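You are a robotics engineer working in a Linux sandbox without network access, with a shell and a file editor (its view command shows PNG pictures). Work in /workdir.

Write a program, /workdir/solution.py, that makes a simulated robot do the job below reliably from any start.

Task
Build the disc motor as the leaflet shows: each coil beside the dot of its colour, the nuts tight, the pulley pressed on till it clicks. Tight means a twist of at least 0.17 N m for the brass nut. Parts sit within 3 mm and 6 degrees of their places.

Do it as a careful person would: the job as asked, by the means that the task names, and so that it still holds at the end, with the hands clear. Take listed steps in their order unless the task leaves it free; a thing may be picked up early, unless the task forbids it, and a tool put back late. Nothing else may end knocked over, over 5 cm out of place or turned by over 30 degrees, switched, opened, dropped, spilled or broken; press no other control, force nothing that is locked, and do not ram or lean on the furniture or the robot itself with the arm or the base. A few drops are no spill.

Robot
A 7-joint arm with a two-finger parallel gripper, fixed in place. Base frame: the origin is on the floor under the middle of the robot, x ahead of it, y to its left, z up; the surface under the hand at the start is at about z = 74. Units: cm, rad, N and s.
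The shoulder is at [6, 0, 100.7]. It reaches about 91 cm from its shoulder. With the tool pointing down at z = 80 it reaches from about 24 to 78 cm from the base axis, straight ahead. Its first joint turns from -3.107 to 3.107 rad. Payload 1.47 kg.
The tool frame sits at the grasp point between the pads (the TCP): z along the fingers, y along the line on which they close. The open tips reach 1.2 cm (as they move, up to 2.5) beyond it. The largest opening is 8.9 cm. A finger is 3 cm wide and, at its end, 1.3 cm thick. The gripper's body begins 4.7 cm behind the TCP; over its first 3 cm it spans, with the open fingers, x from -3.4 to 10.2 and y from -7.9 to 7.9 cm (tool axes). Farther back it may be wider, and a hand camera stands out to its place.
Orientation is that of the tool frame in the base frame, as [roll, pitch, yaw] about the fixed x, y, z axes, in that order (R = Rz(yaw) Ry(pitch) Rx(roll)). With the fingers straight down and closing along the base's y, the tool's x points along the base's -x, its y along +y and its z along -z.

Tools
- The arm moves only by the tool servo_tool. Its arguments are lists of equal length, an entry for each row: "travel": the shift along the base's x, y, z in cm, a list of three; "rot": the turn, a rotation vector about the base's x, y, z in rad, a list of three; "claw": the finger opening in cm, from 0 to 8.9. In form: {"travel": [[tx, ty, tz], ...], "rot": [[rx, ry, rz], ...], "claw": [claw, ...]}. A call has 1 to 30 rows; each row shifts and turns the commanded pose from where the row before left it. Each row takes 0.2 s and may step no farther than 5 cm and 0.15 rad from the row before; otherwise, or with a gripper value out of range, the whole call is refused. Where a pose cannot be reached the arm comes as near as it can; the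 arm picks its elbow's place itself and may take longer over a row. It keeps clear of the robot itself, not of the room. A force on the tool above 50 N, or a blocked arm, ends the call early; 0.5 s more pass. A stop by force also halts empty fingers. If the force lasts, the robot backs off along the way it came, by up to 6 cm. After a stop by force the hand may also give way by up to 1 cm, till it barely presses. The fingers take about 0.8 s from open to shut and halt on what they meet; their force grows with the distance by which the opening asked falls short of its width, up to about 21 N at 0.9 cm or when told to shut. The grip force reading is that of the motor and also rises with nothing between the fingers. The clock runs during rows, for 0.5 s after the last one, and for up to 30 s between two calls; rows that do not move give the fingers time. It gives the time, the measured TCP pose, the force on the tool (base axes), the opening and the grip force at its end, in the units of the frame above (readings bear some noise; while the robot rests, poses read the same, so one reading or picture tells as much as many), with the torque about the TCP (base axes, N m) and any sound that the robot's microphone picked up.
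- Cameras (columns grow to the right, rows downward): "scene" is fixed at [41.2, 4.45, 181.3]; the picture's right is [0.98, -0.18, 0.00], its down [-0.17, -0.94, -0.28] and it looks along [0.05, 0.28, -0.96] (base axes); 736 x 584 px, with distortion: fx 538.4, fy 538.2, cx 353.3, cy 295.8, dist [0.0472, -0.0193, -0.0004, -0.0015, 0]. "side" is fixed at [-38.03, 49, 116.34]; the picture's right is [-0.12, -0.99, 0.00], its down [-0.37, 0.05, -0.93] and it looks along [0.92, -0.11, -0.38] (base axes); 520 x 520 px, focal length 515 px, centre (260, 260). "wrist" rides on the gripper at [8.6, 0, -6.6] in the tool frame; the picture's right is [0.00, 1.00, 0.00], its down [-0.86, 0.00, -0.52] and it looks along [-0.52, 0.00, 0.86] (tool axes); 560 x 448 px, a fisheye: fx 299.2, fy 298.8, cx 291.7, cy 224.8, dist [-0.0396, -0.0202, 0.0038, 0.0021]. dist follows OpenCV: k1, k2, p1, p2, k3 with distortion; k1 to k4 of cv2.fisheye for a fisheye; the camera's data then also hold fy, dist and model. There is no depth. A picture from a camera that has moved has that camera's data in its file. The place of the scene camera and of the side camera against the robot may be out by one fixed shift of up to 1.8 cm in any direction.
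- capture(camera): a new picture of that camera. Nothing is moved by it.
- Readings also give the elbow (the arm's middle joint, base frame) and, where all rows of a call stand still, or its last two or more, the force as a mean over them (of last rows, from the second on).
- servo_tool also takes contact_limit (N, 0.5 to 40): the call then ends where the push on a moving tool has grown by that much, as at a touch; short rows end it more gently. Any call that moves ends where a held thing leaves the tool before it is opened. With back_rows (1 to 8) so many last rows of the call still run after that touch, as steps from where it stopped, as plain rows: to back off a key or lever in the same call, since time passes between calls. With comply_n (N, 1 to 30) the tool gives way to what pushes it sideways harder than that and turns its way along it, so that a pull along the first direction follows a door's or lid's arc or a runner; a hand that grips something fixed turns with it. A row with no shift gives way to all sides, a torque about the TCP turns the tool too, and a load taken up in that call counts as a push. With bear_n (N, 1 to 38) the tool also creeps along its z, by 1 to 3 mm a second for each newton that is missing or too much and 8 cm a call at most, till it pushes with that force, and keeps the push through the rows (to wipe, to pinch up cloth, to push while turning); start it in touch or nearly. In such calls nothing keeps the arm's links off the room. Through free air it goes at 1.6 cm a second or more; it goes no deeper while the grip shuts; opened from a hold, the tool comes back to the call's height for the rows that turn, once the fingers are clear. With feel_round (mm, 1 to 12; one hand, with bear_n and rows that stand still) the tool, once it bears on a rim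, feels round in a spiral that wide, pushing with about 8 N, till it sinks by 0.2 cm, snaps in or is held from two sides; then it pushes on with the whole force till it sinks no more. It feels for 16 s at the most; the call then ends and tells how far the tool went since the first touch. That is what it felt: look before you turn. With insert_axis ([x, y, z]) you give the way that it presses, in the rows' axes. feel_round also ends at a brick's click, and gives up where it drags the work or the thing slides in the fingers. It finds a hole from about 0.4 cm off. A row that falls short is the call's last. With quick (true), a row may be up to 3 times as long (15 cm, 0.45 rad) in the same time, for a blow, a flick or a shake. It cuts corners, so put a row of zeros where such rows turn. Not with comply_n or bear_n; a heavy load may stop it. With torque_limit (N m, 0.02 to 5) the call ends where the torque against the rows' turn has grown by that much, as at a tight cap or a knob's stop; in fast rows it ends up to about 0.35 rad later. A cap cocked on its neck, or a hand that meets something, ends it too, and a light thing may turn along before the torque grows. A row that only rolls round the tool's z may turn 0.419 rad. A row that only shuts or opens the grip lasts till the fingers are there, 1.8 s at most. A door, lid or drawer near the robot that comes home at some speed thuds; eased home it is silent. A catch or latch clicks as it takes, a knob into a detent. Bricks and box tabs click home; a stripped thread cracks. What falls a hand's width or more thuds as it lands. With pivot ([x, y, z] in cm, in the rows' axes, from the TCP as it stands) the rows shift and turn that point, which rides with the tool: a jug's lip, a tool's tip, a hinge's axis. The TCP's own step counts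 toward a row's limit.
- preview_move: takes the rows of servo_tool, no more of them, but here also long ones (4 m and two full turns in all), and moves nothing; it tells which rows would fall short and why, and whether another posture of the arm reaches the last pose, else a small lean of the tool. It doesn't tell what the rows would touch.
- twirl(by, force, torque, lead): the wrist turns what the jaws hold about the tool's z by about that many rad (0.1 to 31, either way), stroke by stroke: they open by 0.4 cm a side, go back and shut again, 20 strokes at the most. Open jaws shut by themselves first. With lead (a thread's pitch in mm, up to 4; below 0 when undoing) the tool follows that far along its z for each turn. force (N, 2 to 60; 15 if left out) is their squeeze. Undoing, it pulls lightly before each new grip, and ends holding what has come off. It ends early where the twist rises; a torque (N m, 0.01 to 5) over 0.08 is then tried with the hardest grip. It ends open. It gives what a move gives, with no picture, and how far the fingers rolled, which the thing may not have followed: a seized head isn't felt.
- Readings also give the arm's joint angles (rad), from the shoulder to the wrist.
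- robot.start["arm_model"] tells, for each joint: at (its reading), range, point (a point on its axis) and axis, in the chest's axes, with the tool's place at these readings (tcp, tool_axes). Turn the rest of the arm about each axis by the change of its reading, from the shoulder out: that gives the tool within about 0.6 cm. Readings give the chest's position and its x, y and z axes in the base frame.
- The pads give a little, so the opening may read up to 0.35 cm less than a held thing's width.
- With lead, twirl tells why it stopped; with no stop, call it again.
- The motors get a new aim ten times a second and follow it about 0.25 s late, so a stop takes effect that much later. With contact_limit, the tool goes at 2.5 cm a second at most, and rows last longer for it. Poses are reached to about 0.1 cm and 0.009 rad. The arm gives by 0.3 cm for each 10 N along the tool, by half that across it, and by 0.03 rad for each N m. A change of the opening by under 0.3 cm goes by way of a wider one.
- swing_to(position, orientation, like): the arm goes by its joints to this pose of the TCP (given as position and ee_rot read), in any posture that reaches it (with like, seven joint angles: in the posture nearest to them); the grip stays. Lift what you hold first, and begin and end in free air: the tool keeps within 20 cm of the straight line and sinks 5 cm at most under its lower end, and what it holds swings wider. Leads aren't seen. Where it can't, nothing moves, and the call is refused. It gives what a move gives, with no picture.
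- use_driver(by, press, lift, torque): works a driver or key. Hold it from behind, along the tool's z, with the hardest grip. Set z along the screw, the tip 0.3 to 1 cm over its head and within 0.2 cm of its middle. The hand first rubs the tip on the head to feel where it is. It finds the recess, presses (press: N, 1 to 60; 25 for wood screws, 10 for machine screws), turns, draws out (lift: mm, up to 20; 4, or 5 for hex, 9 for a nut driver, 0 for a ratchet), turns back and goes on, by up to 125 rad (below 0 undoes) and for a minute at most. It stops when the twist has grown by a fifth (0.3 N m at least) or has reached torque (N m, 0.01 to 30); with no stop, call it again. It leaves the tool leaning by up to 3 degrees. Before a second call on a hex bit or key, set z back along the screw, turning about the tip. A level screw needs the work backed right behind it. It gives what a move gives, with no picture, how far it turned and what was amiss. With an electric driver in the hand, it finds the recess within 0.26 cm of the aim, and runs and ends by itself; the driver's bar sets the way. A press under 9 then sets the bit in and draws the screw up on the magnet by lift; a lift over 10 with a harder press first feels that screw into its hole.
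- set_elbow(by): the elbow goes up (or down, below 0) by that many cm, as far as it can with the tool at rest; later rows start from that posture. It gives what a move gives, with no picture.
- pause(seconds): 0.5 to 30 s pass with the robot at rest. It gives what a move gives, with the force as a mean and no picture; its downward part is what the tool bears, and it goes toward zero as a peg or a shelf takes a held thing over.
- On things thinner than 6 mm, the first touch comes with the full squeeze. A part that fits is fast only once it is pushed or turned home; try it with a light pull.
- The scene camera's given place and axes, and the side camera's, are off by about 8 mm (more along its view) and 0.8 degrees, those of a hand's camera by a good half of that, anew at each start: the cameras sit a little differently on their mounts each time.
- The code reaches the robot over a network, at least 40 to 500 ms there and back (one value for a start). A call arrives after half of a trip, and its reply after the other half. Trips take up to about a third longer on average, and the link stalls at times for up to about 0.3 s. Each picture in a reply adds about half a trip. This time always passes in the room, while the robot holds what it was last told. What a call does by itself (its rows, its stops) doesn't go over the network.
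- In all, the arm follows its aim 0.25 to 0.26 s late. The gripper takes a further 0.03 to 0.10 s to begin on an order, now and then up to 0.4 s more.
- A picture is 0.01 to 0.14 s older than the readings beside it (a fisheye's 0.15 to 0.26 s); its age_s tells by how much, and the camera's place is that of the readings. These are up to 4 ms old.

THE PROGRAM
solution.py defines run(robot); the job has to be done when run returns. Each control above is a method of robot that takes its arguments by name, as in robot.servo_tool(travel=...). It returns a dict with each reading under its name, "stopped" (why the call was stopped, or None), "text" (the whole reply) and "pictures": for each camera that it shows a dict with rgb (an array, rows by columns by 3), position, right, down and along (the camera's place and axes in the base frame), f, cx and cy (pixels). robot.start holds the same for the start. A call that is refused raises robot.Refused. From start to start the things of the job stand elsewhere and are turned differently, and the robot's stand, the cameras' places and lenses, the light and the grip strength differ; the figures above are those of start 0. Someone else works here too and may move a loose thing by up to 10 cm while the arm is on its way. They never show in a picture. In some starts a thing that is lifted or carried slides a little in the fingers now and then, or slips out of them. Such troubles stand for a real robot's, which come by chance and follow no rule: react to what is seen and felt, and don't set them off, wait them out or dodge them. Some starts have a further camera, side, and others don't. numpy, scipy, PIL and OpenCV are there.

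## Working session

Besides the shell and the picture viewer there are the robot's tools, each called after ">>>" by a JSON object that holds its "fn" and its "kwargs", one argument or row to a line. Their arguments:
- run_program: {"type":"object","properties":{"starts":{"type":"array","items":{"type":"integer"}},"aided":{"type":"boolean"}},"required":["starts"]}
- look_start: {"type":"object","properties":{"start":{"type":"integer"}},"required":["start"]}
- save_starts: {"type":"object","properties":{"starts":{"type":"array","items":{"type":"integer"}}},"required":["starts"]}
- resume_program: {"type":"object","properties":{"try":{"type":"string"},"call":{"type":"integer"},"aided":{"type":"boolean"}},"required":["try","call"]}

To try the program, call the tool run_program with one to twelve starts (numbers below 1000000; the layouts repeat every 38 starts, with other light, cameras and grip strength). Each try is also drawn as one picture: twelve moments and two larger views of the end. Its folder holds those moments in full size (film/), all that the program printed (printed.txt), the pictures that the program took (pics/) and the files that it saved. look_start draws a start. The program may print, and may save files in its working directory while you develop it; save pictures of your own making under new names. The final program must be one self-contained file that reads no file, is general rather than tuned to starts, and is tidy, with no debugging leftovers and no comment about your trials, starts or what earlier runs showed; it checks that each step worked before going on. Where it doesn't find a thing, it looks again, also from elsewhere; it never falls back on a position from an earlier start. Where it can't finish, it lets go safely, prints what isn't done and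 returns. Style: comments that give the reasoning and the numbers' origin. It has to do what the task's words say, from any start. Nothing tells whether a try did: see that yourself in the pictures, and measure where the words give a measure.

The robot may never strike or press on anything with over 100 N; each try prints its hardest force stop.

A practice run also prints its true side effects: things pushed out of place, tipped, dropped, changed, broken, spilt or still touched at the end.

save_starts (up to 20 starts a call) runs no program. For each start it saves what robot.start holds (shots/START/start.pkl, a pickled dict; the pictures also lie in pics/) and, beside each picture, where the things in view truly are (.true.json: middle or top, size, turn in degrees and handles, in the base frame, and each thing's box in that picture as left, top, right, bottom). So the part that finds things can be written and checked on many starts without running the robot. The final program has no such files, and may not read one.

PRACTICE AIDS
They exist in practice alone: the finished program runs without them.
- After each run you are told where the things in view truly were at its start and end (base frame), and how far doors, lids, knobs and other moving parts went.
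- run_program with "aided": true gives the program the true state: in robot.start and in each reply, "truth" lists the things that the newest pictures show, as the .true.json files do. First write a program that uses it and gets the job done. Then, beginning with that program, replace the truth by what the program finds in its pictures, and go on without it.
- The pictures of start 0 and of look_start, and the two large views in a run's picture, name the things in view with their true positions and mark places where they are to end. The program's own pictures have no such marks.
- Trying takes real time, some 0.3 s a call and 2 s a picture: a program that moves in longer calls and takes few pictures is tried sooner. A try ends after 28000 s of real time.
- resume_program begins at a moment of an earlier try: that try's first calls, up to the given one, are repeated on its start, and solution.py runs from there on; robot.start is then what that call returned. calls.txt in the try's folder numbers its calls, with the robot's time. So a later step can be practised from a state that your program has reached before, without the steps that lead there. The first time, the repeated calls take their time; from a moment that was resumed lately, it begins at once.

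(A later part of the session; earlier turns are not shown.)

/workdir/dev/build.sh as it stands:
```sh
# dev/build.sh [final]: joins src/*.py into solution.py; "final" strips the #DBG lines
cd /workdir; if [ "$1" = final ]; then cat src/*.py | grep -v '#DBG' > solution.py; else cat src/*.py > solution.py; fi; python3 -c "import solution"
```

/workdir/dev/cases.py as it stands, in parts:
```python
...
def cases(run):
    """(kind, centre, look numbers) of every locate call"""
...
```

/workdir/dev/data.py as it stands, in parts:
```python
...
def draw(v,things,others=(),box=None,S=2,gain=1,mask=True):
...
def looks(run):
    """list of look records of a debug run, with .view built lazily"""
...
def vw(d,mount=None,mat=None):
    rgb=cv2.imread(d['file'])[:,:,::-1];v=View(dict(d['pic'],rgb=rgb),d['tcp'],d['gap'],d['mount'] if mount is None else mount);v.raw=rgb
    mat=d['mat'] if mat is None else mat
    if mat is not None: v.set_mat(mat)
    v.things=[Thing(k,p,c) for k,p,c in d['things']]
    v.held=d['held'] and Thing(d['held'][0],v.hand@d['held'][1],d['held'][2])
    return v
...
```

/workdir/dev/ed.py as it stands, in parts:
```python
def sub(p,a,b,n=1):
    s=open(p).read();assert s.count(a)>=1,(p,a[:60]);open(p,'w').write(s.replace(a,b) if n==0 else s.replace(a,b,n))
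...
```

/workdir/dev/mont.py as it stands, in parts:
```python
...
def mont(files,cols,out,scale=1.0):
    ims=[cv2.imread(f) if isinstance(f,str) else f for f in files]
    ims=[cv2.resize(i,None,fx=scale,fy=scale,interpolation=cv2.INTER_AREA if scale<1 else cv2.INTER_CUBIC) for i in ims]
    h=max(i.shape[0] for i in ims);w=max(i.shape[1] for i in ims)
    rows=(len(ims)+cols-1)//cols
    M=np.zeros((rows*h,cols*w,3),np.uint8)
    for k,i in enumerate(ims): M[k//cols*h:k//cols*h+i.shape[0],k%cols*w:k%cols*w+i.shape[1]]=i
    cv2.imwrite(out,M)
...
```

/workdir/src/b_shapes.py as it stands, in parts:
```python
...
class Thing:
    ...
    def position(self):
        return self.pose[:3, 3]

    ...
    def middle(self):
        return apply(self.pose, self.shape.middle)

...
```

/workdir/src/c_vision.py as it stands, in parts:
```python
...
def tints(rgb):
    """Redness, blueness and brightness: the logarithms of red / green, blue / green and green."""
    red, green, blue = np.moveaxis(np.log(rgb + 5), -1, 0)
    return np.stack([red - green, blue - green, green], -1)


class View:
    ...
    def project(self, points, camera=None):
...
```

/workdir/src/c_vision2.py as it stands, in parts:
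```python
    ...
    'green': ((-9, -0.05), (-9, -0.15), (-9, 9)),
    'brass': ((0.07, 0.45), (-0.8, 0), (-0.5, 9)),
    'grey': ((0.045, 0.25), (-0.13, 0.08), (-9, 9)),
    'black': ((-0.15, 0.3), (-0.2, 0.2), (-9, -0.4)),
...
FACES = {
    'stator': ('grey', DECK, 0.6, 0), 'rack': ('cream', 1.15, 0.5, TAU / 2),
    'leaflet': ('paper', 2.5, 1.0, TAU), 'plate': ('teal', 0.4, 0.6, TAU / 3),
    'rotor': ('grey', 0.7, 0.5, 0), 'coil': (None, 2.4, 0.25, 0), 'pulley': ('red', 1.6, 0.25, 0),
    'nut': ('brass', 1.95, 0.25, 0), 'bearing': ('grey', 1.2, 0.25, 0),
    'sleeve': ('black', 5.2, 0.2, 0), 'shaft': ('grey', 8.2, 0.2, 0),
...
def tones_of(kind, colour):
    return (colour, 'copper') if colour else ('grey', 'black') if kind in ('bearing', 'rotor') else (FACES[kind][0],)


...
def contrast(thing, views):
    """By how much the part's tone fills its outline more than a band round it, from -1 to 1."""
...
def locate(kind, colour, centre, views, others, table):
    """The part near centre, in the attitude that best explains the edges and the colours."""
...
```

```bash
cd /workdir && sed -n 401,780p src/e_job.py; cat src/f_test.py
```

```text
    def rest(self):
        return way_to_rest(self.held.kind, self.grasp[:3, 2])

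    def check_grip(self):
        if self.held and self.arm.gap < self.width - 0.6:
            kind, self.held = self.held.kind, None
            raise Trouble(f'the {kind} slipped out of the fingers')

    def check_held(self, view):
        """Measure how the part sits now: it can slide along the pads and pitch between them."""
        self.check_grip()
        thing, (across, closing, along) = self.held, view.hand[:3, :3].T
        thing.pose, others = view.hand @ self.grasp, self.things()
        known = scores(thing, [view], others)[0]
        steps = lattice(np.linspace(-0.8, 0.8, 17), np.linspace(-0.8, 0.8, 17))
        shifts, pads = steps @ [across, along], apply(view.hand, [0, 0, finger_tip(self.width) - 0.5])
        tries = [(0, Thing(thing.kind, thing.pose))]
        for pitch in np.linspace(-0.3, 0.3, 13):
            guess = Thing(thing.kind, make_pose(pads, pitch * closing) @ make_pose(-pads) @ thing.pose)
            result = scores(guess, [view], others, shifts, coarse=True) - 0.05 * np.hypot(*steps.T)
            guess.pose[:3, 3] += shifts[result.argmax()]
            tries.append((result.max() - 0.1 * abs(pitch), guess))
        freedoms = [[*0.1 * across, 0, 0, 0], [*0.1 * along, 0, 0, 0], [*0.03 * closing, 0, 0, 0],
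                    [0, 0, 0, *0.05 * closing], [0, 0, 0, *0.05 * (thing.kind == 'plate') * UP]]
        guesses = [tries[0][1], max(tries, key=lambda pair: pair[0])[1]]
        near, far = (fit(guess, [view], others, freedoms) for guess in guesses)
        best = guesses[int(far > near + 0.05)]
        grasp = np.linalg.inv(view.hand) @ best.pose; log('held', thing.kind, known, near, far, grasp[:3, 3] - self.grasp[:3, 3], np.degrees(Rotation.from_matrix(grasp[:3, :3] @ self.grasp[:3, :3].T).as_rotvec()))  #DBG
        # One view tells distance less well than the bench did, so only a clear gain counts.
        if scores(best, [view], others)[0] > known + 0.12:
            thing.pose, self.grasp = best.pose, np.linalg.inv(view.hand) @ best.pose

    def aim_for(self, position, yaw):
        """The aim at which the held part rests on a surface at position, upright if it can."""
        held, tilt = Thing(self.held.kind, self.grasp), self.rest[1]
        height = -((held.skin - held.middle) @ hand_pose([0, 0, 0, 0, tilt])[2, :3]).min()
        return aim_with(held.middle, position + height * UP, yaw, tilt)

    def release(self, spare):
        """Open a little, and rise until the tips are above the part."""
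        arm, thing = self.arm, self.held
        thing.pose, self.held = arm.hand @ self.grasp, None
        arm.grip(self.width + spare)
        rise = thing.skin[:, 2].max() + 2.0 - lowest(arm.aim, finger_boxes(arm.gap))
        arm.move(raised(arm.aim, rise), step=1.0)

    def plan_drop(self, position, yaws):
        """Of these yaws, the one that leaves the most room when the fingers open, and that room."""
        arm, points, boxes = self.arm, self.obstacles(), finger_boxes(self.width + 0.7) + BODY
        plans = []
        for yaw in yaws:
            aim = self.aim_for(position, yaw)
            if reachable(aim) and reachable(raised(aim, 8)):
                room = clearance(aim, boxes, points)
                turn = abs(yaw - bearing_of(position) - arm.aim[3] + bearing_of(arm.aim))
                plans.append((min(room, 1.0) - 0.03 * turn, yaw, room))
        log('plan_drop', np.array(max(plans, default=[0])))  #DBG
        return max(plans)[1:] if plans else (yaws[len(yaws) // 2], -1)

    def free_spot(self, keep_off):
        """A place nearby, in easy reach, with room to put the held part down and grip it anew."""
        (lean, tilt), boxes = self.rest, finger_boxes(5) + BODY
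        points = np.vstack([self.obstacles(), *keep_off])
        spots = [polar_aim(self.facing + bearing, distance, self.table, 0, 0)[:3]
                 for bearing, distance in lattice(np.arange(-1.3, 1.1, 0.04), range(40, 65, 2))]
        spots = np.array([spot for spot in spots if self.on_bench(spot, 1)])
        rooms = cKDTree(points[:, :2]).query(spots[:, :2])[0] - self.held.shape.radius

        def merit(spot, room):
            # A part that has to lie first needs room for the steep grasp that rights it.
            aims = [np.array([*spot + 2.5 * UP, bearing_of(spot), t]) for t in (tilt, *STEEPEST * bool(lean))]
            hand = min(clearance(aim, boxes, points) if reachable(aim) and reachable(raised(aim, 8)) else -3
                       for aim in aims)
            return min(room, 6) + 3 * min(room, hand, 1.2) - 0.1 * np.linalg.norm(spot - self.arm.aim[:3])

        return max(zip(spots, rooms), key=lambda pair: merit(*pair))[0]

    def set_down(self, keep_off=()):
        """Put the held part on the bench. If it has to lie, it is pointed at the shoulder, which
        suits the steep grasp that rights it."""
        arm, thing, spot = self.arm, self.held, self.free_spot(keep_off)
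        log('SET DOWN', thing.kind, spot, self.rest)  #DBG
        rolls = np.array([-TAU / 4, TAU / 4] if abs(self.grasp[1, 2]) > 0.7 else [0]) if self.rest[0] else ROLLS
        yaw, _ = self.plan_drop(spot, bearing_of(spot) + rolls)
        self.travel(self.aim_for(spot + 1.5 * UP, yaw))
        self.check_held(arm.look())
        arm.move(self.aim_for(spot + 0.7 * UP, yaw), self.aim_for(spot - 0.5 * UP, yaw), step=0.2, contact_limit=3)
        self.check_grip()
        self.release(1.0)
        if lean_of(thing.pose) < 0.1:
            thing.pose = make_pose([*thing.position[:2], self.table], yaw_of(thing.pose) * UP)
            self.loose.append(thing)
            return thing
        arm.move(within_reach(raised(arm.aim, 4)))
        thing = self.examine(thing.kind, thing.colour, thing.middle)
        if thing is None:
            raise Trouble('the part did not stay where it was put')
        return thing

    def hook_nearer(self, plate):
        """Draw in a plate whose boss is out of reach, with the shut tips in its nearest window."""
        arm, tip = self.arm, [-1.5, 0, finger_tip(0)]
        yaw, tilt = bearing_of(plate.position), 0.85

        def at_window(rise):
            window = min(apply(plate.pose, [(*p, 0) for p in WINDOWS]), key=range_of)
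            return aim_with(tip, window + rise * UP, yaw, tilt)

        arm.claw = 0
        self.travel(within_reach(at_window(2.5)))
        if settle(plate, [arm.look()], self.things(), 0.8) < CONVINCING['plate']:
            raise Trouble('the plate is not where it was')
        arm.move(at_window(1.0), at_window(-0.2), step=0.2, contact_limit=3)
        pull = range_of(plate.position) - 80
        arm.move(polar_aim(bearing_of(arm.aim), range_of(arm.aim) - pull, *arm.aim[2:]), step=0.5)
        arm.move(raised(arm.aim, 5))
        plate.pose = make_pose(-(pull - 0.8) * heading(yaw)) @ plate.pose
        view = arm.look()
        spin(plate, [view], self.things(), np.linspace(-0.5, 0.5, 11))
        if settle(plate, [view], self.things(), 2) < CONVINCING['plate']:
            raise Trouble('the plate did not follow the fingers')

    # ------------------------------------------------------------ the stator

    def farthest_stud(self, shift=0):
        return max(range_of(stud + shift) for stud in apply(self.stator.pose, [(*p, 0) for p in STUDS]))

    def bring_stator_within_reach(self):
        """Nuts need the hand upright over each stud. If one is too far, slide the stator nearer."""
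        for _ in range(3):
            if self.farthest_stud() < 69.5:  # the upright hand reaches 70 cm where sleeves enter
                return
            start = self.stator.position.copy()
            shifts = [next((d * way for d in np.arange(1, 20, 0.5) if self.farthest_stud(d * way) < 68), 20 * way)
                      for way in map(heading, bearing_of(start) + np.pi + np.linspace(-0.8, 0.8, 9))]

            def room(shift, thing):
                track = np.linspace(start, start + shift, 9)[1:, :2]
                return cKDTree(thing.skin[:, :2]).query(track)[0].min() - self.stator.shape.radius

            def bother(shift):
                crowding = [max(2 - room(shift, t), 0) * (1 if t in self.loose else 3) for t in self.things(self.stator)]
                return sum(crowding) + 0.3 * np.linalg.norm(shift)

            shift = min(shifts, key=bother)
            log('PULL', shift, [(t.kind, round(room(shift, t), 1)) for t in self.things(self.stator) if room(shift, t) < 4])  #DBG
            for thing in [thing for thing in self.loose if room(shift, thing) < 1.0]:
                self.pick(thing, self.plan_grasp(thing))
                self.set_down([self.stator.skin + shift])
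            self.pull_stator(shift)

    def pull_stator(self, shift):
        """Pulled by its leading pole, the stator follows without turning much."""
        def pole_aim():
            pole = max(apply(self.stator.pose, [(*p, 2.6) for p in POLES]), key=lambda p: p @ shift)
            across = np.arctan2(*(pole - self.stator.position)[1::-1]) + TAU / 4
            yaw = bearing_of(pole) + wrap(across - bearing_of(pole), np.pi)
            return aim_with([0, 0, finger_tip(1.4)], pole, yaw, 0)

        arm = self.arm
        arm.claw = 2.8
        self.travel(raised(pole_aim(), 4))
        self.check_stator(arm.look())
        if arm.move(raised(pole_aim(), 2.5), pole_aim(), step=0.45, contact_limit=5):
            raise Trouble('the fingers met something on the way down to the pole')
        arm.grip(0)
        start = arm.hand[:3, 3] * [1, 1, 0]
        arm.move(arm.aim + [*shift, 0, 0], step=0.6)
        end = arm.hand[:3, 3] * [1, 1, 0]
        arm.grip(2.8)
        arm.move(raised(arm.aim, 9))
        view = arm.look()
        # The pole has come along with the hand; the stator may have swung round it.
        guesses = [Thing('stator', make_pose(end, turn * UP) @ make_pose(-start) @ self.stator.pose)
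                   for turn in np.linspace(-0.8, 0.8, 55)]
        self.stator = max(guesses, key=lambda guess: slide(guess, [view], (), 0.6, 0.2))
        self.check_stator(view)

    # ------------------------------------------------------------ fitting parts

    def yaws_for(self, seat):
        bearing = bearing_of(self.seat_position(seat, 0))
        if seat.kind == 'nut':  # wound up, ready for the first stroke
            return np.array([bearing + STROKE / 2])
        if seat.kind == 'plate':  # one of the three ways in which its holes meet the studs
            twist = yaw_of(hand_pose(self.arm.aim) @ self.grasp) - self.arm.aim[3]
            rolls = wrap(yaw_of(self.stator.pose) - twist + np.arange(3) * TAU / 3 - bearing)
            return bearing + rolls[np.abs(rolls) < ROLL_LIMIT - 0.1]
        return bearing + ROLLS

    def take(self, thing, seat):
        """Get the part into the hand in a grasp that suits its seat, by way of the bench if need be."""
        for _ in range(6):
            plan = self.plan_grasp(thing)
            if plan is None and thing.kind == 'plate' and thing.upright:
                self.hook_nearer(thing)
                plan = self.plan_grasp(thing)
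            self.pick(thing, plan)
            if plan.plain:
                return
            # Tall parts leave room for a tilted hand at their seats, and stand poorly on the bench.
            if seat.kind in ('shaft', 'sleeve') and self.rest[0] == 0:
                if self.plan_drop(self.seat_position(seat, seat.height), self.yaws_for(seat))[1] > 0.3:
                    return
            thing = self.set_down()
        raise Trouble(f'the {seat.name} could not be set upright')

    def above_seat(self, height):
        """How far the held part's foot stands above this height on the stator."""
        self.check_grip()
        return (self.arm.hand @ self.grasp)[2, 3] - self.table - height

    def insert(self, seat):
        """Lower the held part into its seat. If it lands on a rim, feel round for the hole."""
        arm, height = self.arm, THREAD if seat.kind == 'nut' else seat.height
        # The fingers land on the plate's boss 0.3 cm before the upper bearing is home.
        slack = 0.55 if seat.name == 'upper bearing' else 0.25
        # Parts slide home with less than 8 N; the pulley's catch takes about 10 N.
        force, beyond = {'nut': (4, 0.45), 'pulley': (14, 0.9)}.get(seat.kind, (8, 0.45))
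        yaw, _ = self.plan_drop(self.seat_position(seat, height), self.yaws_for(seat))

        def at(level):
            return self.aim_for(self.seat_position(seat, level), yaw)

        self.travel(at(seat.entry + 1.2))
        for _ in range(2):
            # Part and stator are measured in the same picture, so the camera's errors cancel.
            view = arm.look()
            self.check_held(view)
            self.check_stator(view)
            yaw = min(self.yaws_for(seat), key=lambda y: abs(y - yaw)) if seat.kind == 'plate' else yaw
            arm.move(at(seat.entry + 0.3), at(height - beyond), step=0.3, contact_limit=force)
            log('lowered', self.above_seat(height))  #DBG
            if self.above_seat(height) > slack and 'snap' not in arm.sounds:
                arm.rows([arm.aim] * 2, bear_n=10, feel_round=4, insert_axis=[0, 0, -1])
                arm.catch_up(yaw)
                log('felt', self.above_seat(height))  #DBG
            if self.above_seat(height) < slack or 'snap' in arm.sounds:
                return
            if arm.move(raised(arm.aim, -self.above_seat(seat.entry + 1.2)), step=0.45, contact_limit=8):
                self.release(0.7)  # it is stuck, and more pull would lift the stator
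                break
        raise Trouble(f'the {seat.name} did not go home')

    def screw_on(self):
        """Spin the nut down in long strokes of the wrist, then let twirl tighten it."""
        arm, start = self.arm, self.arm.aim.copy()
        for stroke in range(14):  # the 6 mm of thread take 7 strokes
            if stroke:
                arm.grip(self.width + 0.9)
                arm.rows(list(np.linspace(arm.aim, [*arm.aim[:3], *start[3:]], 14)[1:]))
                arm.grip(0)
                if abs(arm.gap - self.width) > 0.3:
                    break
            low = raised(arm.aim, -PITCH * STROKE / TAU)
            if arm.rows([low, *np.linspace(low, low - [0, 0, 0, STROKE, 0], 14)[1:]], torque_limit=0.1):
                # 0.24 N m leaves a margin over the 0.17 asked for.
                reply = arm.note(arm.robot.twirl(by=1.5, lead=10 * PITCH, torque=0.24))
                arm.catch_up()
                if 'torque asked' in (reply['stopped'] or ''):
                    return
        self.release(0.9)
        raise Trouble('the nut did not get tight')

    def press(self, seat, gap, force):
        """Push the seated part home with the finger tips; tells how far it then stands proud."""
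        arm, top = self.arm, seat.height + SHAPES[seat.kind].height

        def at(level):
            return aim_with([0, 0, finger_tip(gap)], self.seat_position(seat, level), arm.aim[3], 0)

        arm.claw = max(arm.claw, 2.5)
        self.travel(at(seat.entry + 2.5))
        arm.grip(gap)
        arm.move(at(top + 0.8), at(top - 0.3 - 0.03 * force), step=0.2, contact_limit=force)
        proud = arm.hand[2, 3] - finger_tip(gap) - self.table - top
        log('pressed', proud)  #DBG
        arm.move(at(seat.entry + 2.5), step=1.0)
        arm.grip(4.5)
        return proud

    def sits_in(self, thing, seat):
        """Whether a part that slipped or was let go is in this seat already, a nut on its thread."""
        offset = thing.position - self.seat_position(seat, seat.height)
        slack = {'nut': THREAD - seat.height, 'pulley': 0.5}.get(seat.kind, 0)
        return lean_of(thing.pose) < 0.1 and np.hypot(*offset[:2]) < 0.3 and offset[2] < slack + 0.2

    def verify(self, seat):
        """The part's edges must show where the leaflet has it."""
        view = self.arm.look()
        self.check_stator(view)
        part = self.seated(seat)
        score = fit(part, [view], self.things(), np.diag([0.05, 0.05, 0.1, 0.01, 0.01, 0.01]))
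        offset = part.position - self.seated(seat).position
        log('VERIFY', seat.name, scores(self.seated(seat), [view], self.things())[0], score, offset, np.degrees(part.pose[:2, 2]))  #DBG
        if score < 0.3 or np.linalg.norm(offset) > 0.45:
            raise Trouble(f'the {seat.name} does not show in its place')

    def parts_for(self, seat):
        parts = [thing for thing in self.loose if (thing.kind, thing.colour) == (seat.kind, seat.colour)]
        if not parts:
            raise Trouble(f'no {seat.kind} was found')
        return parts

    def fit_part(self, seat):
        log('SEAT', seat.name, seat.colour)  #DBG
        self.step = self.seats.index(seat)  #DBG
        # What lies on or by the motor goes first, as it may be in the way of the others.
        thing = min(self.parts_for(seat), key=lambda thing: np.linalg.norm(thing.position - self.stator.position))
        if not self.sits_in(thing, seat):
            self.take(thing, seat)
            self.insert(seat)
        elif seat.kind == 'nut':
            thing.pose = make_pose(thing.position)
            self.pick(thing, self.plan_grasp(thing, [STROKE / 2]))
        else:
            self.loose.remove(thing)
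            self.travel(np.array([*self.seat_position(seat, 14), bearing_of(thing.position), 0]))
        if seat.kind == 'nut':
            self.screw_on()
        if self.held:
            self.release(1.3 if seat.kind == 'nut' else 0.7)
        # 1.7 cm leaves the shaft free between the fingers.
        if seat.name == 'upper bearing' and self.press(seat, 1.7, 5) > 0.25:
            raise Trouble('the upper bearing stands proud')
        if seat.kind == 'pulley' and 'snap' not in self.arm.sounds:
            self.press(seat, 0, 20)
            if 'snap' not in self.arm.sounds:
                raise Trouble('the pulley did not click')
        self.verify(seat)
        seat.done, self.arm.sounds = True, ''

    def let_go(self):
        """Put down what the hand still holds after trouble."""
        if self.held and self.arm.gap < self.width - 0.6:
            self.held = None
        if self.held:
            self.set_down()

    def build(self):
        """Work through the leaflet. After trouble, put down what is held and look everything over."""
        troubles, surveyed = 0, False
        for seat in self.seats:
            while not seat.done:
                try:
                    if not surveyed:
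                        self.let_go()
                        self.survey(troubles)
                        surveyed = bool(self.parts_for(seat))
                    if seat is self.seats[0]:
                        self.bring_stator_within_reach()
                    self.fit_part(seat)
                    troubles = 0
                except (Trouble, self.arm.robot.Refused) as trouble:
                    print(f'{seat.name}: {str(trouble)[:70]}')
                    log('TROUBLE', trouble, 'at', self.arm.reply['clock'])  #DBG
                    if surveyed:
                        self.last_seen = self.arm.hand[:3, 3]
                    troubles, surveyed = troubles + 1, False
                    if troubles > 5:
                        return


DROPS = {}  #DBG
def run(robot):
    global LOG, DUMP; LOG = open('log.txt', 'w'); DUMP = open('looks.pkl', 'wb'); t0 = time.time()  #DBG
    job = Job(robot)
    job.step = -1; test_setup(job)  #DBG
    job.build()
    try:
        job.let_go()
    except (Trouble, robot.Refused) as trouble:
        print(f'Putting down: {trouble}')
    job.withdraw()
    job.arm.look(); log('real', time.time() - t0)  #DBG
    left = [seat.name for seat in job.seats if not seat.done]
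    print('Not done: ' + ', '.join(left) if left else 'The motor is built.')
def test_setup(job):  #DBG
    job.build = lambda: right_test(job)  #DBG
def lay_down(job, thing, rng):  #DBG
    arm = job.arm; points = job.obstacles(thing); want = 0 if thing.upright else -1  #DBG
    def end(p, t): return (hand_pose([0, 0, 0, 0, t])[2, :3] @ (thing.pose[:3, 2] @ hand_pose(p.aim)[:3, :3]))  #DBG
    plans = [(p, t) for p in awkward_plans(thing, points, job.table) if p.room > 0.15 and p.width == GRIPS[thing.kind].width for t in STEEPEST if abs(end(p, t) - want) < (0.2 if want == 0 else 0.06)]  #DBG
    if not plans: raise Trouble('no plan to lay down')  #DBG
    plan, tilt = max(plans, key=lambda p: p[0].merit); job.pick(thing, plan)  #DBG
    spot = job.free_spot(()); points = job.obstacles()  #DBG
    for k in range(60):  #DBG
        yaw = bearing_of(spot) + rng.uniform(-1.25, 1.25); aim = aim_with(apply(job.grasp, thing.shape.middle), spot + (thing.shape.radius + 1.0 + 0.05 * k) * UP, yaw, tilt)  #DBG
        if reachable(aim) and clearance(aim, finger_boxes(5) + BODY, points) > 1 and lowest(aim, finger_boxes(2) + BODY) > job.table + .5: break  #DBG
    else: job.set_down(); raise Trouble('no plan to lay')  #DBG
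    job.travel(raised(aim, 1)); arm.move(aim, contact_limit=5); job.release(1.5); arm.move(within_reach(raised(arm.aim, 4)))  #DBG
    return spot + thing.shape.radius * UP  #DBG
def right_test(job):  #DBG
    seed = int(abs(job.arm.hand[:3, 3].sum() * 100)) + 1; rng = np.random.default_rng(seed)  #DBG
    job.survey(0)  #DBG
    kinds = ['nut'] + list(rng.permutation(['nut', 'bearing', 'sleeve', 'coil', 'pulley', 'shaft']))  #DBG
    for kind in kinds:  #DBG
        if job.arm.reply['clock'] > 850: break  #DBG
        try:  #DBG
            log('TEST', kind)  #DBG
            for thing in sorted([t for t in job.loose if t.kind == kind and t.upright], key=lambda t: abs(range_of(t.position) - 55)):  #DBG
                try: centre = lay_down(job, thing, rng); break  #DBG
                except Trouble as t:  #DBG
                    if 'no plan' not in str(t): raise  #DBG
            else: log('TEST skipped'); continue  #DBG
            found = job.examine(kind, thing.colour, centre)  #DBG
            if found and kind in ('nut', 'pulley') and not found.upright and rng.random() < 0.5:  #DBG
                log('TEST invert')  #DBG
                try: found = job.examine(kind, None, lay_down(job, found, rng))  #DBG
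                except Trouble as t:  #DBG
                    if 'no plan to lay down' not in str(t): raise  #DBG
            if found is None: raise Trouble('not seen')  #DBG
            seat = next(s for s in job.seats if s.kind == kind)  #DBG
            job.take(found, seat); log('TEST taken', job.grasp[:3, 2], job.arm.reply['clock']); job.set_down()  #DBG
        except (Trouble, job.arm.robot.Refused) as t:  #DBG
            log('TROUBLE', t); print(kind, t); job.last_seen = job.arm.hand[:3, 3]  #DBG
            try: job.let_go(); job.survey(1)  #DBG
            except (Trouble, job.arm.robot.Refused) as t: log('TROUBLE again', t); break  #DBG
```

```bash
cd /workdir && cat dev/ed.py dev/data.py dev/cases.py dev/t7.py dev/lg2.sh
```

```text
def sub(p,a,b,n=1):
    s=open(p).read();assert s.count(a)>=1,(p,a[:60]);open(p,'w').write(s.replace(a,b) if n==0 else s.replace(a,b,n))
def between(p,a,b,new):
    s=open(p).read();i=s.index(a);j=s.index(b,i);open(p,'w').write(s[:i]+new+s[j:])
H='/workdir/src/a_head.py';S='/workdir/src/b_shapes.py';C='/workdir/src/c_vision.py';V='/workdir/src/c_vision2.py';A='/workdir/src/d_arm.py';J='/workdir/src/e_job.py'
import sys,glob,pickle,json,time
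sys.path.insert(0,'/workdir/dev')
for f in sorted(glob.glob('/workdir/src/*.py')): exec(compile(open(f).read(),f,'exec'))
from mont import mont
from lay import truth
np.set_printoptions(precision=3,suppress=True,linewidth=200)
KIND={'stator plate':'stator','ball bearing':'bearing','motor shaft':'shaft','rotor disc':'rotor','spacer sleeve':'sleeve','bearing plate':'plate','brass nut':'nut'}
def kind(n): return 'coil' if 'coil' in n else 'pulley' if 'pulley' in n else KIND.get(n,n)
def load9(s,run='009'):
    D=pickle.load(open(f'/workdir/runs/{run}_start{s}/shots.pkl','rb'));F=sorted(glob.glob(f'/workdir/runs/{run}_start{s}/pics/*_wrist.png'))[1:]
    b=[]
    for d in D:
        p=d['pic'];Rt=np.array([p['right'],p['down'],p['along']]).T@MOUNT[:3,:3].T;d['t2']=np.array(p['position'])-Rt@MOUNT[:3,3];b.append(d['t2']-d['tcp'])
    b=np.mean(b,0);V=[]
    for d,f in zip(D,F):
        p=dict(d['pic'],rgb=cv2.imread(f)[:,:,::-1]);v=View(p,d['t2']-b,d['gap'],MOUNT);v.tag=d['tag'];v.raw=p['rgb'];V.append(v)
    return V
def true_things(s):
    return [Thing(kind(t['name']),make_pose([*t['centre'][:2],t['foot_top_z'][0]],[0,0,np.radians(t['yaw'])]),t['name'].split()[0]) for t in truth(s) if kind(t['name']) in SHAPES]
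def draw(v,things,others=(),box=None,S=2,gain=1,mask=True):
    im=np.clip(v.raw[:,:,::-1]*float(gain),0,255).astype('u1');im=cv2.resize(im,None,fx=S,fy=S,interpolation=cv2.INTER_CUBIC)
    if mask:
        cs,_=cv2.findContours(cv2.resize(v.free.astype('u1'),None,fx=S,fy=S,interpolation=0),cv2.RETR_LIST,cv2.CHAIN_APPROX_SIMPLE);cv2.drawContours(im,cs,-1,(255,0,255),1)
    for t in things:
        P,N=v.edges(t,others)
        for u in (v.project(apply(t.pose,P))+.5)*S-.5: cv2.circle(im,(int(u[0]*16),int(u[1]*16)),12,(0,255,0),-1,cv2.LINE_AA,4)
    if box is not None:
        c=v.project(apply(things[0].pose,[0,0,things[0].shape.height/2]))*S
        im=cv2.getRectSubPix(im,(int(box*S),int(box*S)),(float(round(c[0])),float(round(c[1]))))
    return im
def calibrated(s):
    V=load9(s);m,p=pickle.load(open('/workdir/dev/cal9.pkl','rb'))[s]
    for v in V: v.set_mount(m)
    T=true_things(s)
    for t in T:
        if t.kind=='stator': t.pose=p
        else: t.pose[2,3]+=p[2,3]-74
        if t.kind=='plate':
            vs=[v for v in V if v.tag=='bearing plate'];p0=t.pose.copy();best=[]
            for a in (0,60):
                t.pose=nudged(p0,np.array([0,0,0,0,0,np.radians(a)]));best.append((slide(t,vs,(),3,.2),a,t.pose))
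            t.pose=max(best,key=lambda b:b[0])[2];fit(t,vs,(),LEVEL_AND_YAW)
    return V,T
def closest(V,t,n=1): return sorted([v for v in V if sample(v.free,v.project(t.position[None]+[0,0,1]))[0]>.9],key=lambda v:np.linalg.norm(v.eye-t.position)*(1+np.linalg.norm(v.project(t.position)-[290,224])/400))[:n]
def looks(run):
    """list of look records of a debug run, with .view built lazily"""
    D=[];f=open(f'/workdir/runs/{run}/looks.pkl','rb')
    while True:
        try: D.append(pickle.load(f))
        except Exception: break
    F=sorted(glob.glob(f'/workdir/runs/{run}/pics/*_wrist.png'),key=lambda p:int(p.split('/')[-1].split('_')[0]))[1:]
    for d,fn in zip(D,F): d['file']=fn
    return [None]+D
def vw(d,mount=None,mat=None):
    rgb=cv2.imread(d['file'])[:,:,::-1];v=View(dict(d['pic'],rgb=rgb),d['tcp'],d['gap'],d['mount'] if mount is None else mount);v.raw=rgb
    mat=d['mat'] if mat is None else mat
    if mat is not None: v.set_mat(mat)
    v.things=[Thing(k,p,c) for k,p,c in d['things']]
    v.held=d['held'] and Thing(d['held'][0],v.hand@d['held'][1],d['held'][2])
    return v
def crop(v,p,box=60,S=4):
    c=v.project(np.asarray(p,float))*S
    return cv2.getRectSubPix(cv2.resize(v.raw[:,:,::-1].copy(),None,fx=S,fy=S,interpolation=cv2.INTER_CUBIC),(box*S,box*S),(float(round(c[0])),float(round(c[1]))))
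from data import *
import re
def cases(run):
    """(kind, centre, look numbers) of every locate call"""
    out=[];last=[]
    for l in open(f'/workdir/runs/{run}/log.txt'):
        if l.startswith('look '): last.append(int(l.split()[1]))
        if l.startswith('locate '):
            out.append((l.split()[1],np.array(re.search(r'\[([^\]]*)\]',l).group(1).split(),float),last[-4:]))
    return out
from cases import *
import data
out=[]
data.log=lambda *a: out.append(a)
ims=[]
for run in sys.argv[1:]:
    L=looks(run);C=cases(run);seen=[]
    for i,(kind,c,ls) in enumerate(C):
        if any(k==kind and np.linalg.norm(c-d)<1 for k,d in seen): continue
        seen.append((kind,c))
        V=[vw(L[n]) for n in ls];th=V[0].things
        col=None
        if kind=='coil': col={'014_start2':'blue','014_start5':'blue','014_start9':'red','014_start12':'blue'}[run]
        t0=time.time();t=locate(kind,col,c,V,th,th[0].position[2]);a=out[-1]
        print(run[-2:],i,kind,a[3],f'{time.time()-t0:.1f}s s={t.score:.2f} c={contrast(t,V):.2f}',a[4][0],(t.middle-c).round(1),t.middle.round(2),flush=True)
        im=draw(V[2],[t],box=110,S=1.5,mask=False);cv2.putText(im,f'{run[-2:]} {i} {kind}',(2,12),0,.45,(0,255,255));ims.append(im)
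mont(ims,7,f'/workdir/v/{sys.argv[1]}.png')
# short view of a log: dev/lg2.sh run
grep -v -E "^(    |look|travel|find|   [a-z]|plan_drop|gripped|locate|hover|stator|mount)" /workdir/runs/$1/log.txt | sed -E 's/array\(|\)//g; s/  +/ /g; s/([0-9]\.[0-9]{2})[0-9]+/\1/g' | cut -c1-${2:-130}
```

```bash
cd /workdir && cat > src/f_test.py <<'E'
def test_setup(job):  #DBG
    pass  #DBG
E
bash dev/build.sh
cat > dev/t9.py <<'E'
from cases import *
ims=[]
for run in ['015_start8','015_start5','015_start10','015_start3','014_start12','014_start9','014_start2','014_start5']:
    L=looks(run);C=[c for c in cases(run) if c[0]=='nut'];seen=[]
    for i,(kind,c,ls) in enumerate(cases(run)):
        if kind=='nut': print(run,i,c,ls)
E
cd dev && python3 t9.py; grep -h -E "EXAMINED nut" ../runs/015_*/log.txt | cut -c1-120
```

```text
015_start8 0 [61.1  -9.98 75.22] [20, 21, 22, 23]
015_start8 1 [ 61.11 -10.02  75.44] [27, 28, 29, 30]
015_start8 2 [ 61.12 -10.16  75.  ] [42, 43, 44, 45]
015_start8 3 [43.29 26.02 78.  ] [50, 51, 52, 53]
015_start8 4 [34.49 21.62 77.6 ] [54, 55, 56, 57]
015_start8 5 [37.29 16.82 77.6 ] [58, 59, 60, 61]
015_start8 6 [ 78.32 -25.36  75.  ] [62, 63, 64, 65]
015_start8 7 [ 75.92 -27.76  75.  ] [66, 67, 68, 69]
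015_start8 8 [ 0.72 37.44 75.  ] [84, 85, 86, 87]
015_start8 9 [43.28 26.03 78.  ] [92, 93, 94, 95]
015_start8 10 [34.48 21.63 77.6 ] [96, 97, 98, 99]
015_start8 11 [37.28 16.83 77.6 ] [100, 101, 102, 103]
015_start8 12 [45.52 62.64 75.  ] [104, 105, 106, 107]
015_start8 13 [ 61.12 -10.16  75.  ] [108, 109, 110, 111]
015_start5 3 [65.35 -8.8  75.22] [92, 93, 94, 95]
015_start5 4 [51.8   4.26 75.22] [98, 99, 100, 101]
015_start5 5 [51.84  4.29 75.46] [105, 106, 107, 108]
015_start5 6 [52.06  4.09 74.99] [120, 121, 122, 123]
015_start5 7 [61.95 35.51 84.  ] [128, 129, 130, 131]
015_start5 8 [45.95 22.71 77.2 ] [132, 133, 134, 135]
015_start5 9 [63.55 35.51 82.8 ] [136, 137, 138, 139]
015_start5 10 [43.26  2.09 74.99] [140, 141, 142, 143]
015_start5 11 [40.86  4.49 74.99] [144, 145, 146, 147]
015_start10 0 [65.99 -1.12 75.18] [20, 21, 22, 23]
015_start10 2 [64.79 -1.25 74.96] [43, 44, 45, 46]
015_start10 4 [64.79 -1.25 74.96] [64, 65, 66, 67]
015_start10 6 [64.79 -1.25 74.96] [86, 87, 88, 89]
015_start10 7 [48.98 35.71 77.56] [94, 95, 96, 97]
015_start10 8 [44.18 29.31 77.16] [98, 99, 100, 101]
015_start10 9 [47.38 25.31 77.16] [102, 103, 104, 105]
015_start10 10 [78.79 39.95 74.96] [106, 107, 108, 109]
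015_start10 11 [ 9.19 76.35 74.96] [110, 111, 112, 113]
015_start10 12 [65.42 -8.3  75.18] [116, 117, 118, 119]
015_start10 13 [64.79 -1.25 74.96] [131, 132, 133, 134]
015_start10 14 [48.98 35.3  77.56] [139, 140, 141, 142]
015_start10 15 [44.58 29.3  77.56] [143, 144, 145, 146]
015_start10 16 [53.38 33.7  78.36] [147, 148, 149, 150]
015_start10 17 [65.19 -8.85 74.96] [151, 152, 153, 154]
015_start10 18 [64.79 -1.25 74.96] [155, 156, 157, 158]
015_start3 0 [ 68.95 -11.87  75.15] [24, 25, 26, 27]
015_start3 6 [63.44 17.32 75.25] [87, 88, 89, 90]
015_start3 7 [60.79 13.42 75.03] [102, 103, 104, 105]
014_start12 0 [55.96 -1.91 75.2 ] [21, 22, 23, 24]
014_start12 1 [32.26 27.48 74.98] [36, 37, 38, 39]
014_start12 4 [62.65  1.11 74.98] [62, 63, 64, 65]
014_start12 5 [32.29 27.53 74.98] [80, 81, 82, 83]
014_start12 14 [32.3  27.55 74.98] [148, 149, 150, 151]
014_start12 17 [32.3  27.52 74.98] [174, 175, 176, 177]
014_start12 33 [62.65  1.11 74.98] [267, 268, 269, 270]
014_start2 1 [22.09 43.1  75.24] [46, 47, 48, 49]
014_start2 2 [24.02 43.51 75.01] [61, 62, 63, 64]
EXAMINED nut 0.29 0.46789548  [65.47 -0.17 74.99] lean 10.92
EXAMINED nut 0.36 0.5080826  [64.95 -1.25 75.22] lean 89.1
EXAMINED nut 0.37 0.5122419  [64.95 -1.26 75.2 ] lean 88.81
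EXAMINED nut 0.27 0.42047444  [64.78 -1.61 74.98] lean 86.71
EXAMINED nut 0.17 0.19705564  [49.4  37.16 76.27] lean 60.37
EXAMINED nut 0.17 0.17544246  [42.76 28.31 76.24] lean 59.2
EXAMINED nut 0.14 0.1428969  [46.15 25.05 77.35] lean 86.28
EXAMINED nut 0.23 0.29715726  [75.94 38.11 74.98] lean 89.78
EXAMINED nut 0.3 0.05890114  [10.87 78.74 74.64] lean 93.54
EXAMINED nut 0.28 0.39519423  [65.19 -8.95 74.77] lean 14.91
EXAMINED nut 0.26 0.4551826  [64.89 -1.59 75.25] lean 85.74
EXAMINED nut 0.16 0.21379459  [49.08 37.12 76.17] lean 59.24
EXAMINED nut 0.15 0.10391127  [43.58 27.21 76.99] lean 57.32
EXAMINED nut 0.14 -0.012813773  [54.01 34.51 76.78] lean 90.3
EXAMINED nut 0.39 0.4138991  [65.38 -8.9  75.24] lean 89.53
EXAMINED nut 0.37 0.5216918  [64.95 -1.25 75.24] lean 89.37
EXAMINED nut 0.69 0.580966  [ 68.66 -11.65  75.03] lean 0.0
EXAMINED nut 0.12 0.34382024  [61.08 14.22 74.92] lean 81.4
EXAMINED nut 0.59 0.5946743  [60.68 13.39 75.07] lean 179.52
EXAMINED nut 0.54 0.47816715  [ 62.73 -10.26  75.08] lean 179.32
EXAMINED nut 0.54 0.46289122  [51.53  4.58 75.1 ] lean 179.14
EXAMINED nut 0.14 0.4010517  [51.91  4.11 74.99] lean 0.0
EXAMINED nut 0.15 0.40181893  [51.92  4.08 74.99] lean 0.0
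EXAMINED nut 0.14 0.097736225  [61.24 34.14 85.28] lean 11.03
EXAMINED nut 0.17 0.17653479  [45.05 20.94 76.21] lean 60.68
EXAMINED nut 0.14 0.029023286  [61.97 34.73 84.32] lean 62.04
EXAMINED nut 0.17 0.17221928  [40.63  4.98 74.82] lean 93.93
EXAMINED nut 0.18 0.15083565  [38.3   7.09 75.3 ] lean 87.55
EXAMINED nut 0.54 0.4714782  [ 59.66 -12.27  75.08] lean 179.19
EXAMINED nut 0.24 0.4711242  [61.24 -9.69 75.45] lean 92.71
EXAMINED nut 0.25 0.36831936  [ 61.09 -10.27  75.04] lean 90.66
EXAMINED nut 0.16 0.30297828  [44.68 27.79 76.36] lean 62.53
EXAMINED nut 0.1 0.11633499  [33.09 21.59 77.28] lean 60.8
EXAMINED nut 0.11 -0.015497195  [36.5  16.02 75.77] lean 77.43
EXAMINED nut 0.18 0.17997092  [ 77.12 -27.86  75.2 ] lean 80.26
EXAMINED nut 0.12 0.1929272  [ 75.11 -29.63  74.91] lean 77.82
EXAMINED nut 0.15 0.17806113  [ 3.69 34.79 74.72] lean 92.44
EXAMINED nut 0.17 0.29454434  [44.48 27.9  76.41] lean 61.92
EXAMINED nut 0.15 -0.0043567345  [35.33 23.08 75.53] lean 71.04
EXAMINED nut 0.11 0.02709478  [36.78 16.07 75.59] lean 89.57
EXAMINED nut 0.25 0.308253  [43.3  60.88 75.68] lean 90.15
EXAMINED nut 0.23 0.4192232  [ 61.04 -10.25  75.33] lean 90.89
```

```bash
cd /workdir/dev && cat > t10.py <<'E'
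from cases import *
CASES=[('015_start8',[27,28,29,30],(61.0,-10.0,75.25)),('015_start5',[105,106,107,108],(51.9,4.1,75.25)),('015_start10',[43,44,45,46],(64.9,-1.25,75.2)),('014_start12',[62,63,64,65],(62.65,1.1,75.2)),('014_start2',[61,62,63,64],(24,43.5,75.2))]
ims=[]
for run,ls,c in CASES:
    L=looks(run)
    for n in ls[1:3]:
        v=vw(L[n]);p=v.project(np.array(c));box=70;S=2.5
        def cr(im): return cv2.resize(cv2.getRectSubPix(im,(box,box),(float(round(p[0])),float(round(p[1])))),None,fx=S,fy=S,interpolation=cv2.INTER_CUBIC)
        ims.append(cr(v.raw[:,:,::-1].copy()))
        for k,g in ((0,400),(1,250),(2,100)):
            im=np.clip(128+g*v.tints[...,k],0,255).astype('u1');ims.append(cv2.cvtColor(cr(im),cv2.COLOR_GRAY2BGR))
mont(ims,8,'/workdir/v/a.png')
E
python3 t10.py
```

```text
(no output)
```

View /workdir/v/a.png

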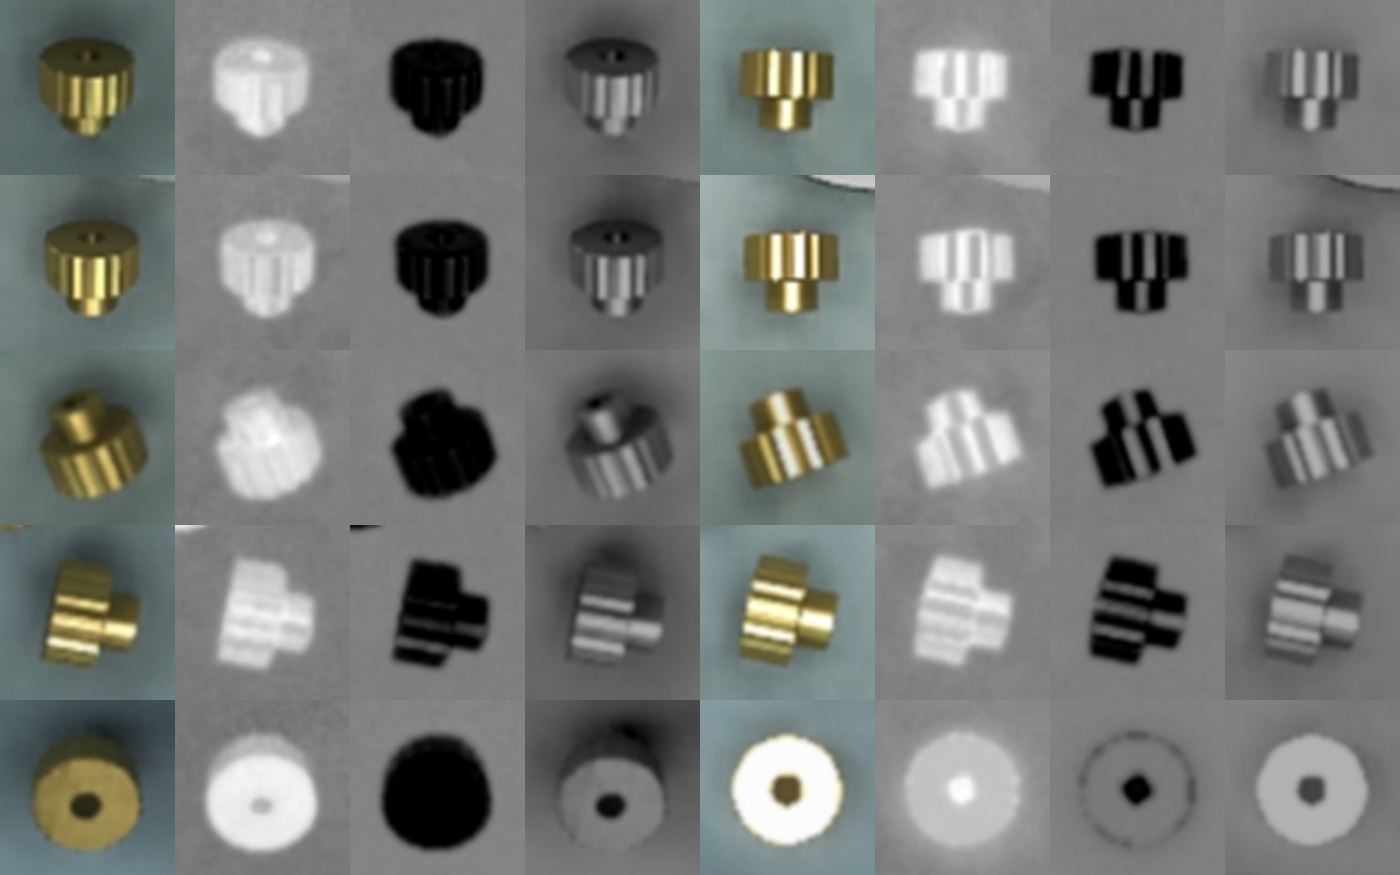

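```bash
cd /workdir/dev && python3 - <<'E'
from ed import *
sub(V,"""    'brass': ((0.07, 0.45), (-0.8, 0), (-0.5, 9)),
""","""    'brass': ((0.08, 0.5), (-9, -0.25), (-9, 9)),
    'bright brass': ((0.07, 0.45), (-0.8, 0), (-0.5, 9)),  # its top can glare almost white
""")
sub(V,"'nut': ('brass', 1.95","'nut': ('bright brass', 1.95")
sub(V,"""    return (colour, 'copper') if colour else ('grey', 'black') if kind in ('bearing', 'rotor') else (FACES[kind][0],)""",
"""    return {'coil': (colour, 'copper'), 'nut': ('brass',), 'bearing': ('grey', 'black'),
            'rotor': ('grey', 'black')}.get(kind, FACES[kind][:1])""")
E
cat > t11.py <<'E'
from cases import *
import data
out=[]
data.log=lambda *a: out.append(a)
CASES=[('015_start8',1),('015_start8',2),('015_start5',5),('015_start5',6),('015_start10',0),('015_start10',2),('015_start10',12),('015_start10',17),('014_start12',4),('015_start3',6),('014_start2',2)]
ims=[]
for run,i in CASES:
    L=looks(run);kind,c,ls=cases(run)[i]
    V=[vw(L[n]) for n in ls];th=V[0].things
    t0=time.time();t=locate(kind,None,c,V,th,th[0].position[2]);a=out[-1]
    print(run[-2:],i,kind,a[3],f'{time.time()-t0:.1f}s s={t.score:.2f} c={contrast(t,V):.2f}',a[4],(t.middle-c).round(1),t.middle.round(2),flush=True)
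    for v in V[:4]:
        im=draw(v,[t],box=70,S=2.5,mask=False);cv2.putText(im,f'{run[-2:]} {i} {kind}',(2,12),0,.45,(0,255,255));ims.append(im)
mont(ims,8,f'/workdir/v/a.png')
E
python3 t11.py
```

```text
t8 1 nut rest 5.6s s=0.34 c=0.84 [(0.34, 66, 0.84, 89), (0.24, 14, 0.73, 5), (0.24, 19, 0.67, 92), (0.19, -3, 0.63, 175)] [-0.2  0.1 -0.2] [60.9  -9.93 75.27]
t8 2 nut rest 5.3s s=0.24 c=0.66 [(0.24, 18, 0.65, 90), (0.24, 14, 0.74, 4), (0.18, -6, 0.65, 172), (0.24, 18, 0.65, 90)] [-0.  -0.1  0.1] [ 61.07 -10.26  75.07]
t5 5 nut rest 5.8s s=0.18 c=0.68 [(0.24, 15, 0.74, 5), (0.19, -2, 0.68, 171), (0.24, 15, 0.74, 5), (0.22, 11, 0.69, 94)] [-0.1 -0.2 -0.5] [51.77  4.13 74.99]
t5 6 nut rest 5.5s s=0.14 c=0.70 [(0.26, 22, 0.74, 8), (0.26, 22, 0.74, 8), (0.2, 1, 0.67, 171), (0.2, 1, 0.7, 90)] [-0.1 -0.1  0. ] [52.01  4.02 74.99]
10 0 nut rest 5.5s s=0.29 c=0.70 [(0.29, 29, 0.71, 9), (0.24, 19, 0.66, 87), (0.21, 8, 0.69, 87), (0.29, 29, 0.71, 9)] [-0.6  1.  -0.4] [65.37 -0.16 74.8 ]
10 2 nut rest 4.9s s=0.20 c=0.66 [(0.28, 27, 0.72, 6), (0.27, 33, 0.65, 86), (0.2, 1, 0.71, 95), (0.28, 27, 0.72, 6)] [ 0.   0.1 -0. ] [64.81 -1.15 74.96]
10 12 nut rest 4.3s s=0.36 c=0.83 [(0.36, 73, 0.83, 89), (0.21, 7, 0.68, 93), (0.19, -1, 0.65, 168), (0.22, 10, 0.72, 83)] [-0.  -0.6  0. ] [65.39 -8.91 75.19]
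10 17 nut rest 4.5s s=0.38 c=0.82 [(0.38, 81, 0.82, 89), (0.27, 23, 0.72, 9), (0.25, 23, 0.66, 89), (0.19, -1, 0.68, 170)] [ 0.2 -0.1  0.3] [65.38 -8.9  75.24]
12 4 nut rest 5.1s s=0.37 c=0.85 [(0.37, 77, 0.85, 88), (0.18, -7, 0.7, 90), (0.29, 30, 0.72, 8), (0.19, 0, 0.71, 81)] [-0.1 -0.1  0.3] [62.58  0.98 75.24]
t3 6 nut rest 5.5s s=0.09 c=0.37 [(0.08, -51, 0.37, 80), (0.11, -36, 0.19, 95), (0.08, -51, 0.37, 80), (0.11, -40, 0.34, 86)] [-2.  -3.3 -0.2] [61.4  14.06 75.04]
t2 2 nut rest 6.5s s=0.68 c=0.71 [(0.67, 146, 0.71, 1), (0.67, 146, 0.71, 1), (0.34, 66, 0.41, 176), (0.18, -6, 0.64, 95)] [-0. -0.  0.] [23.99 43.5  75.01]
```

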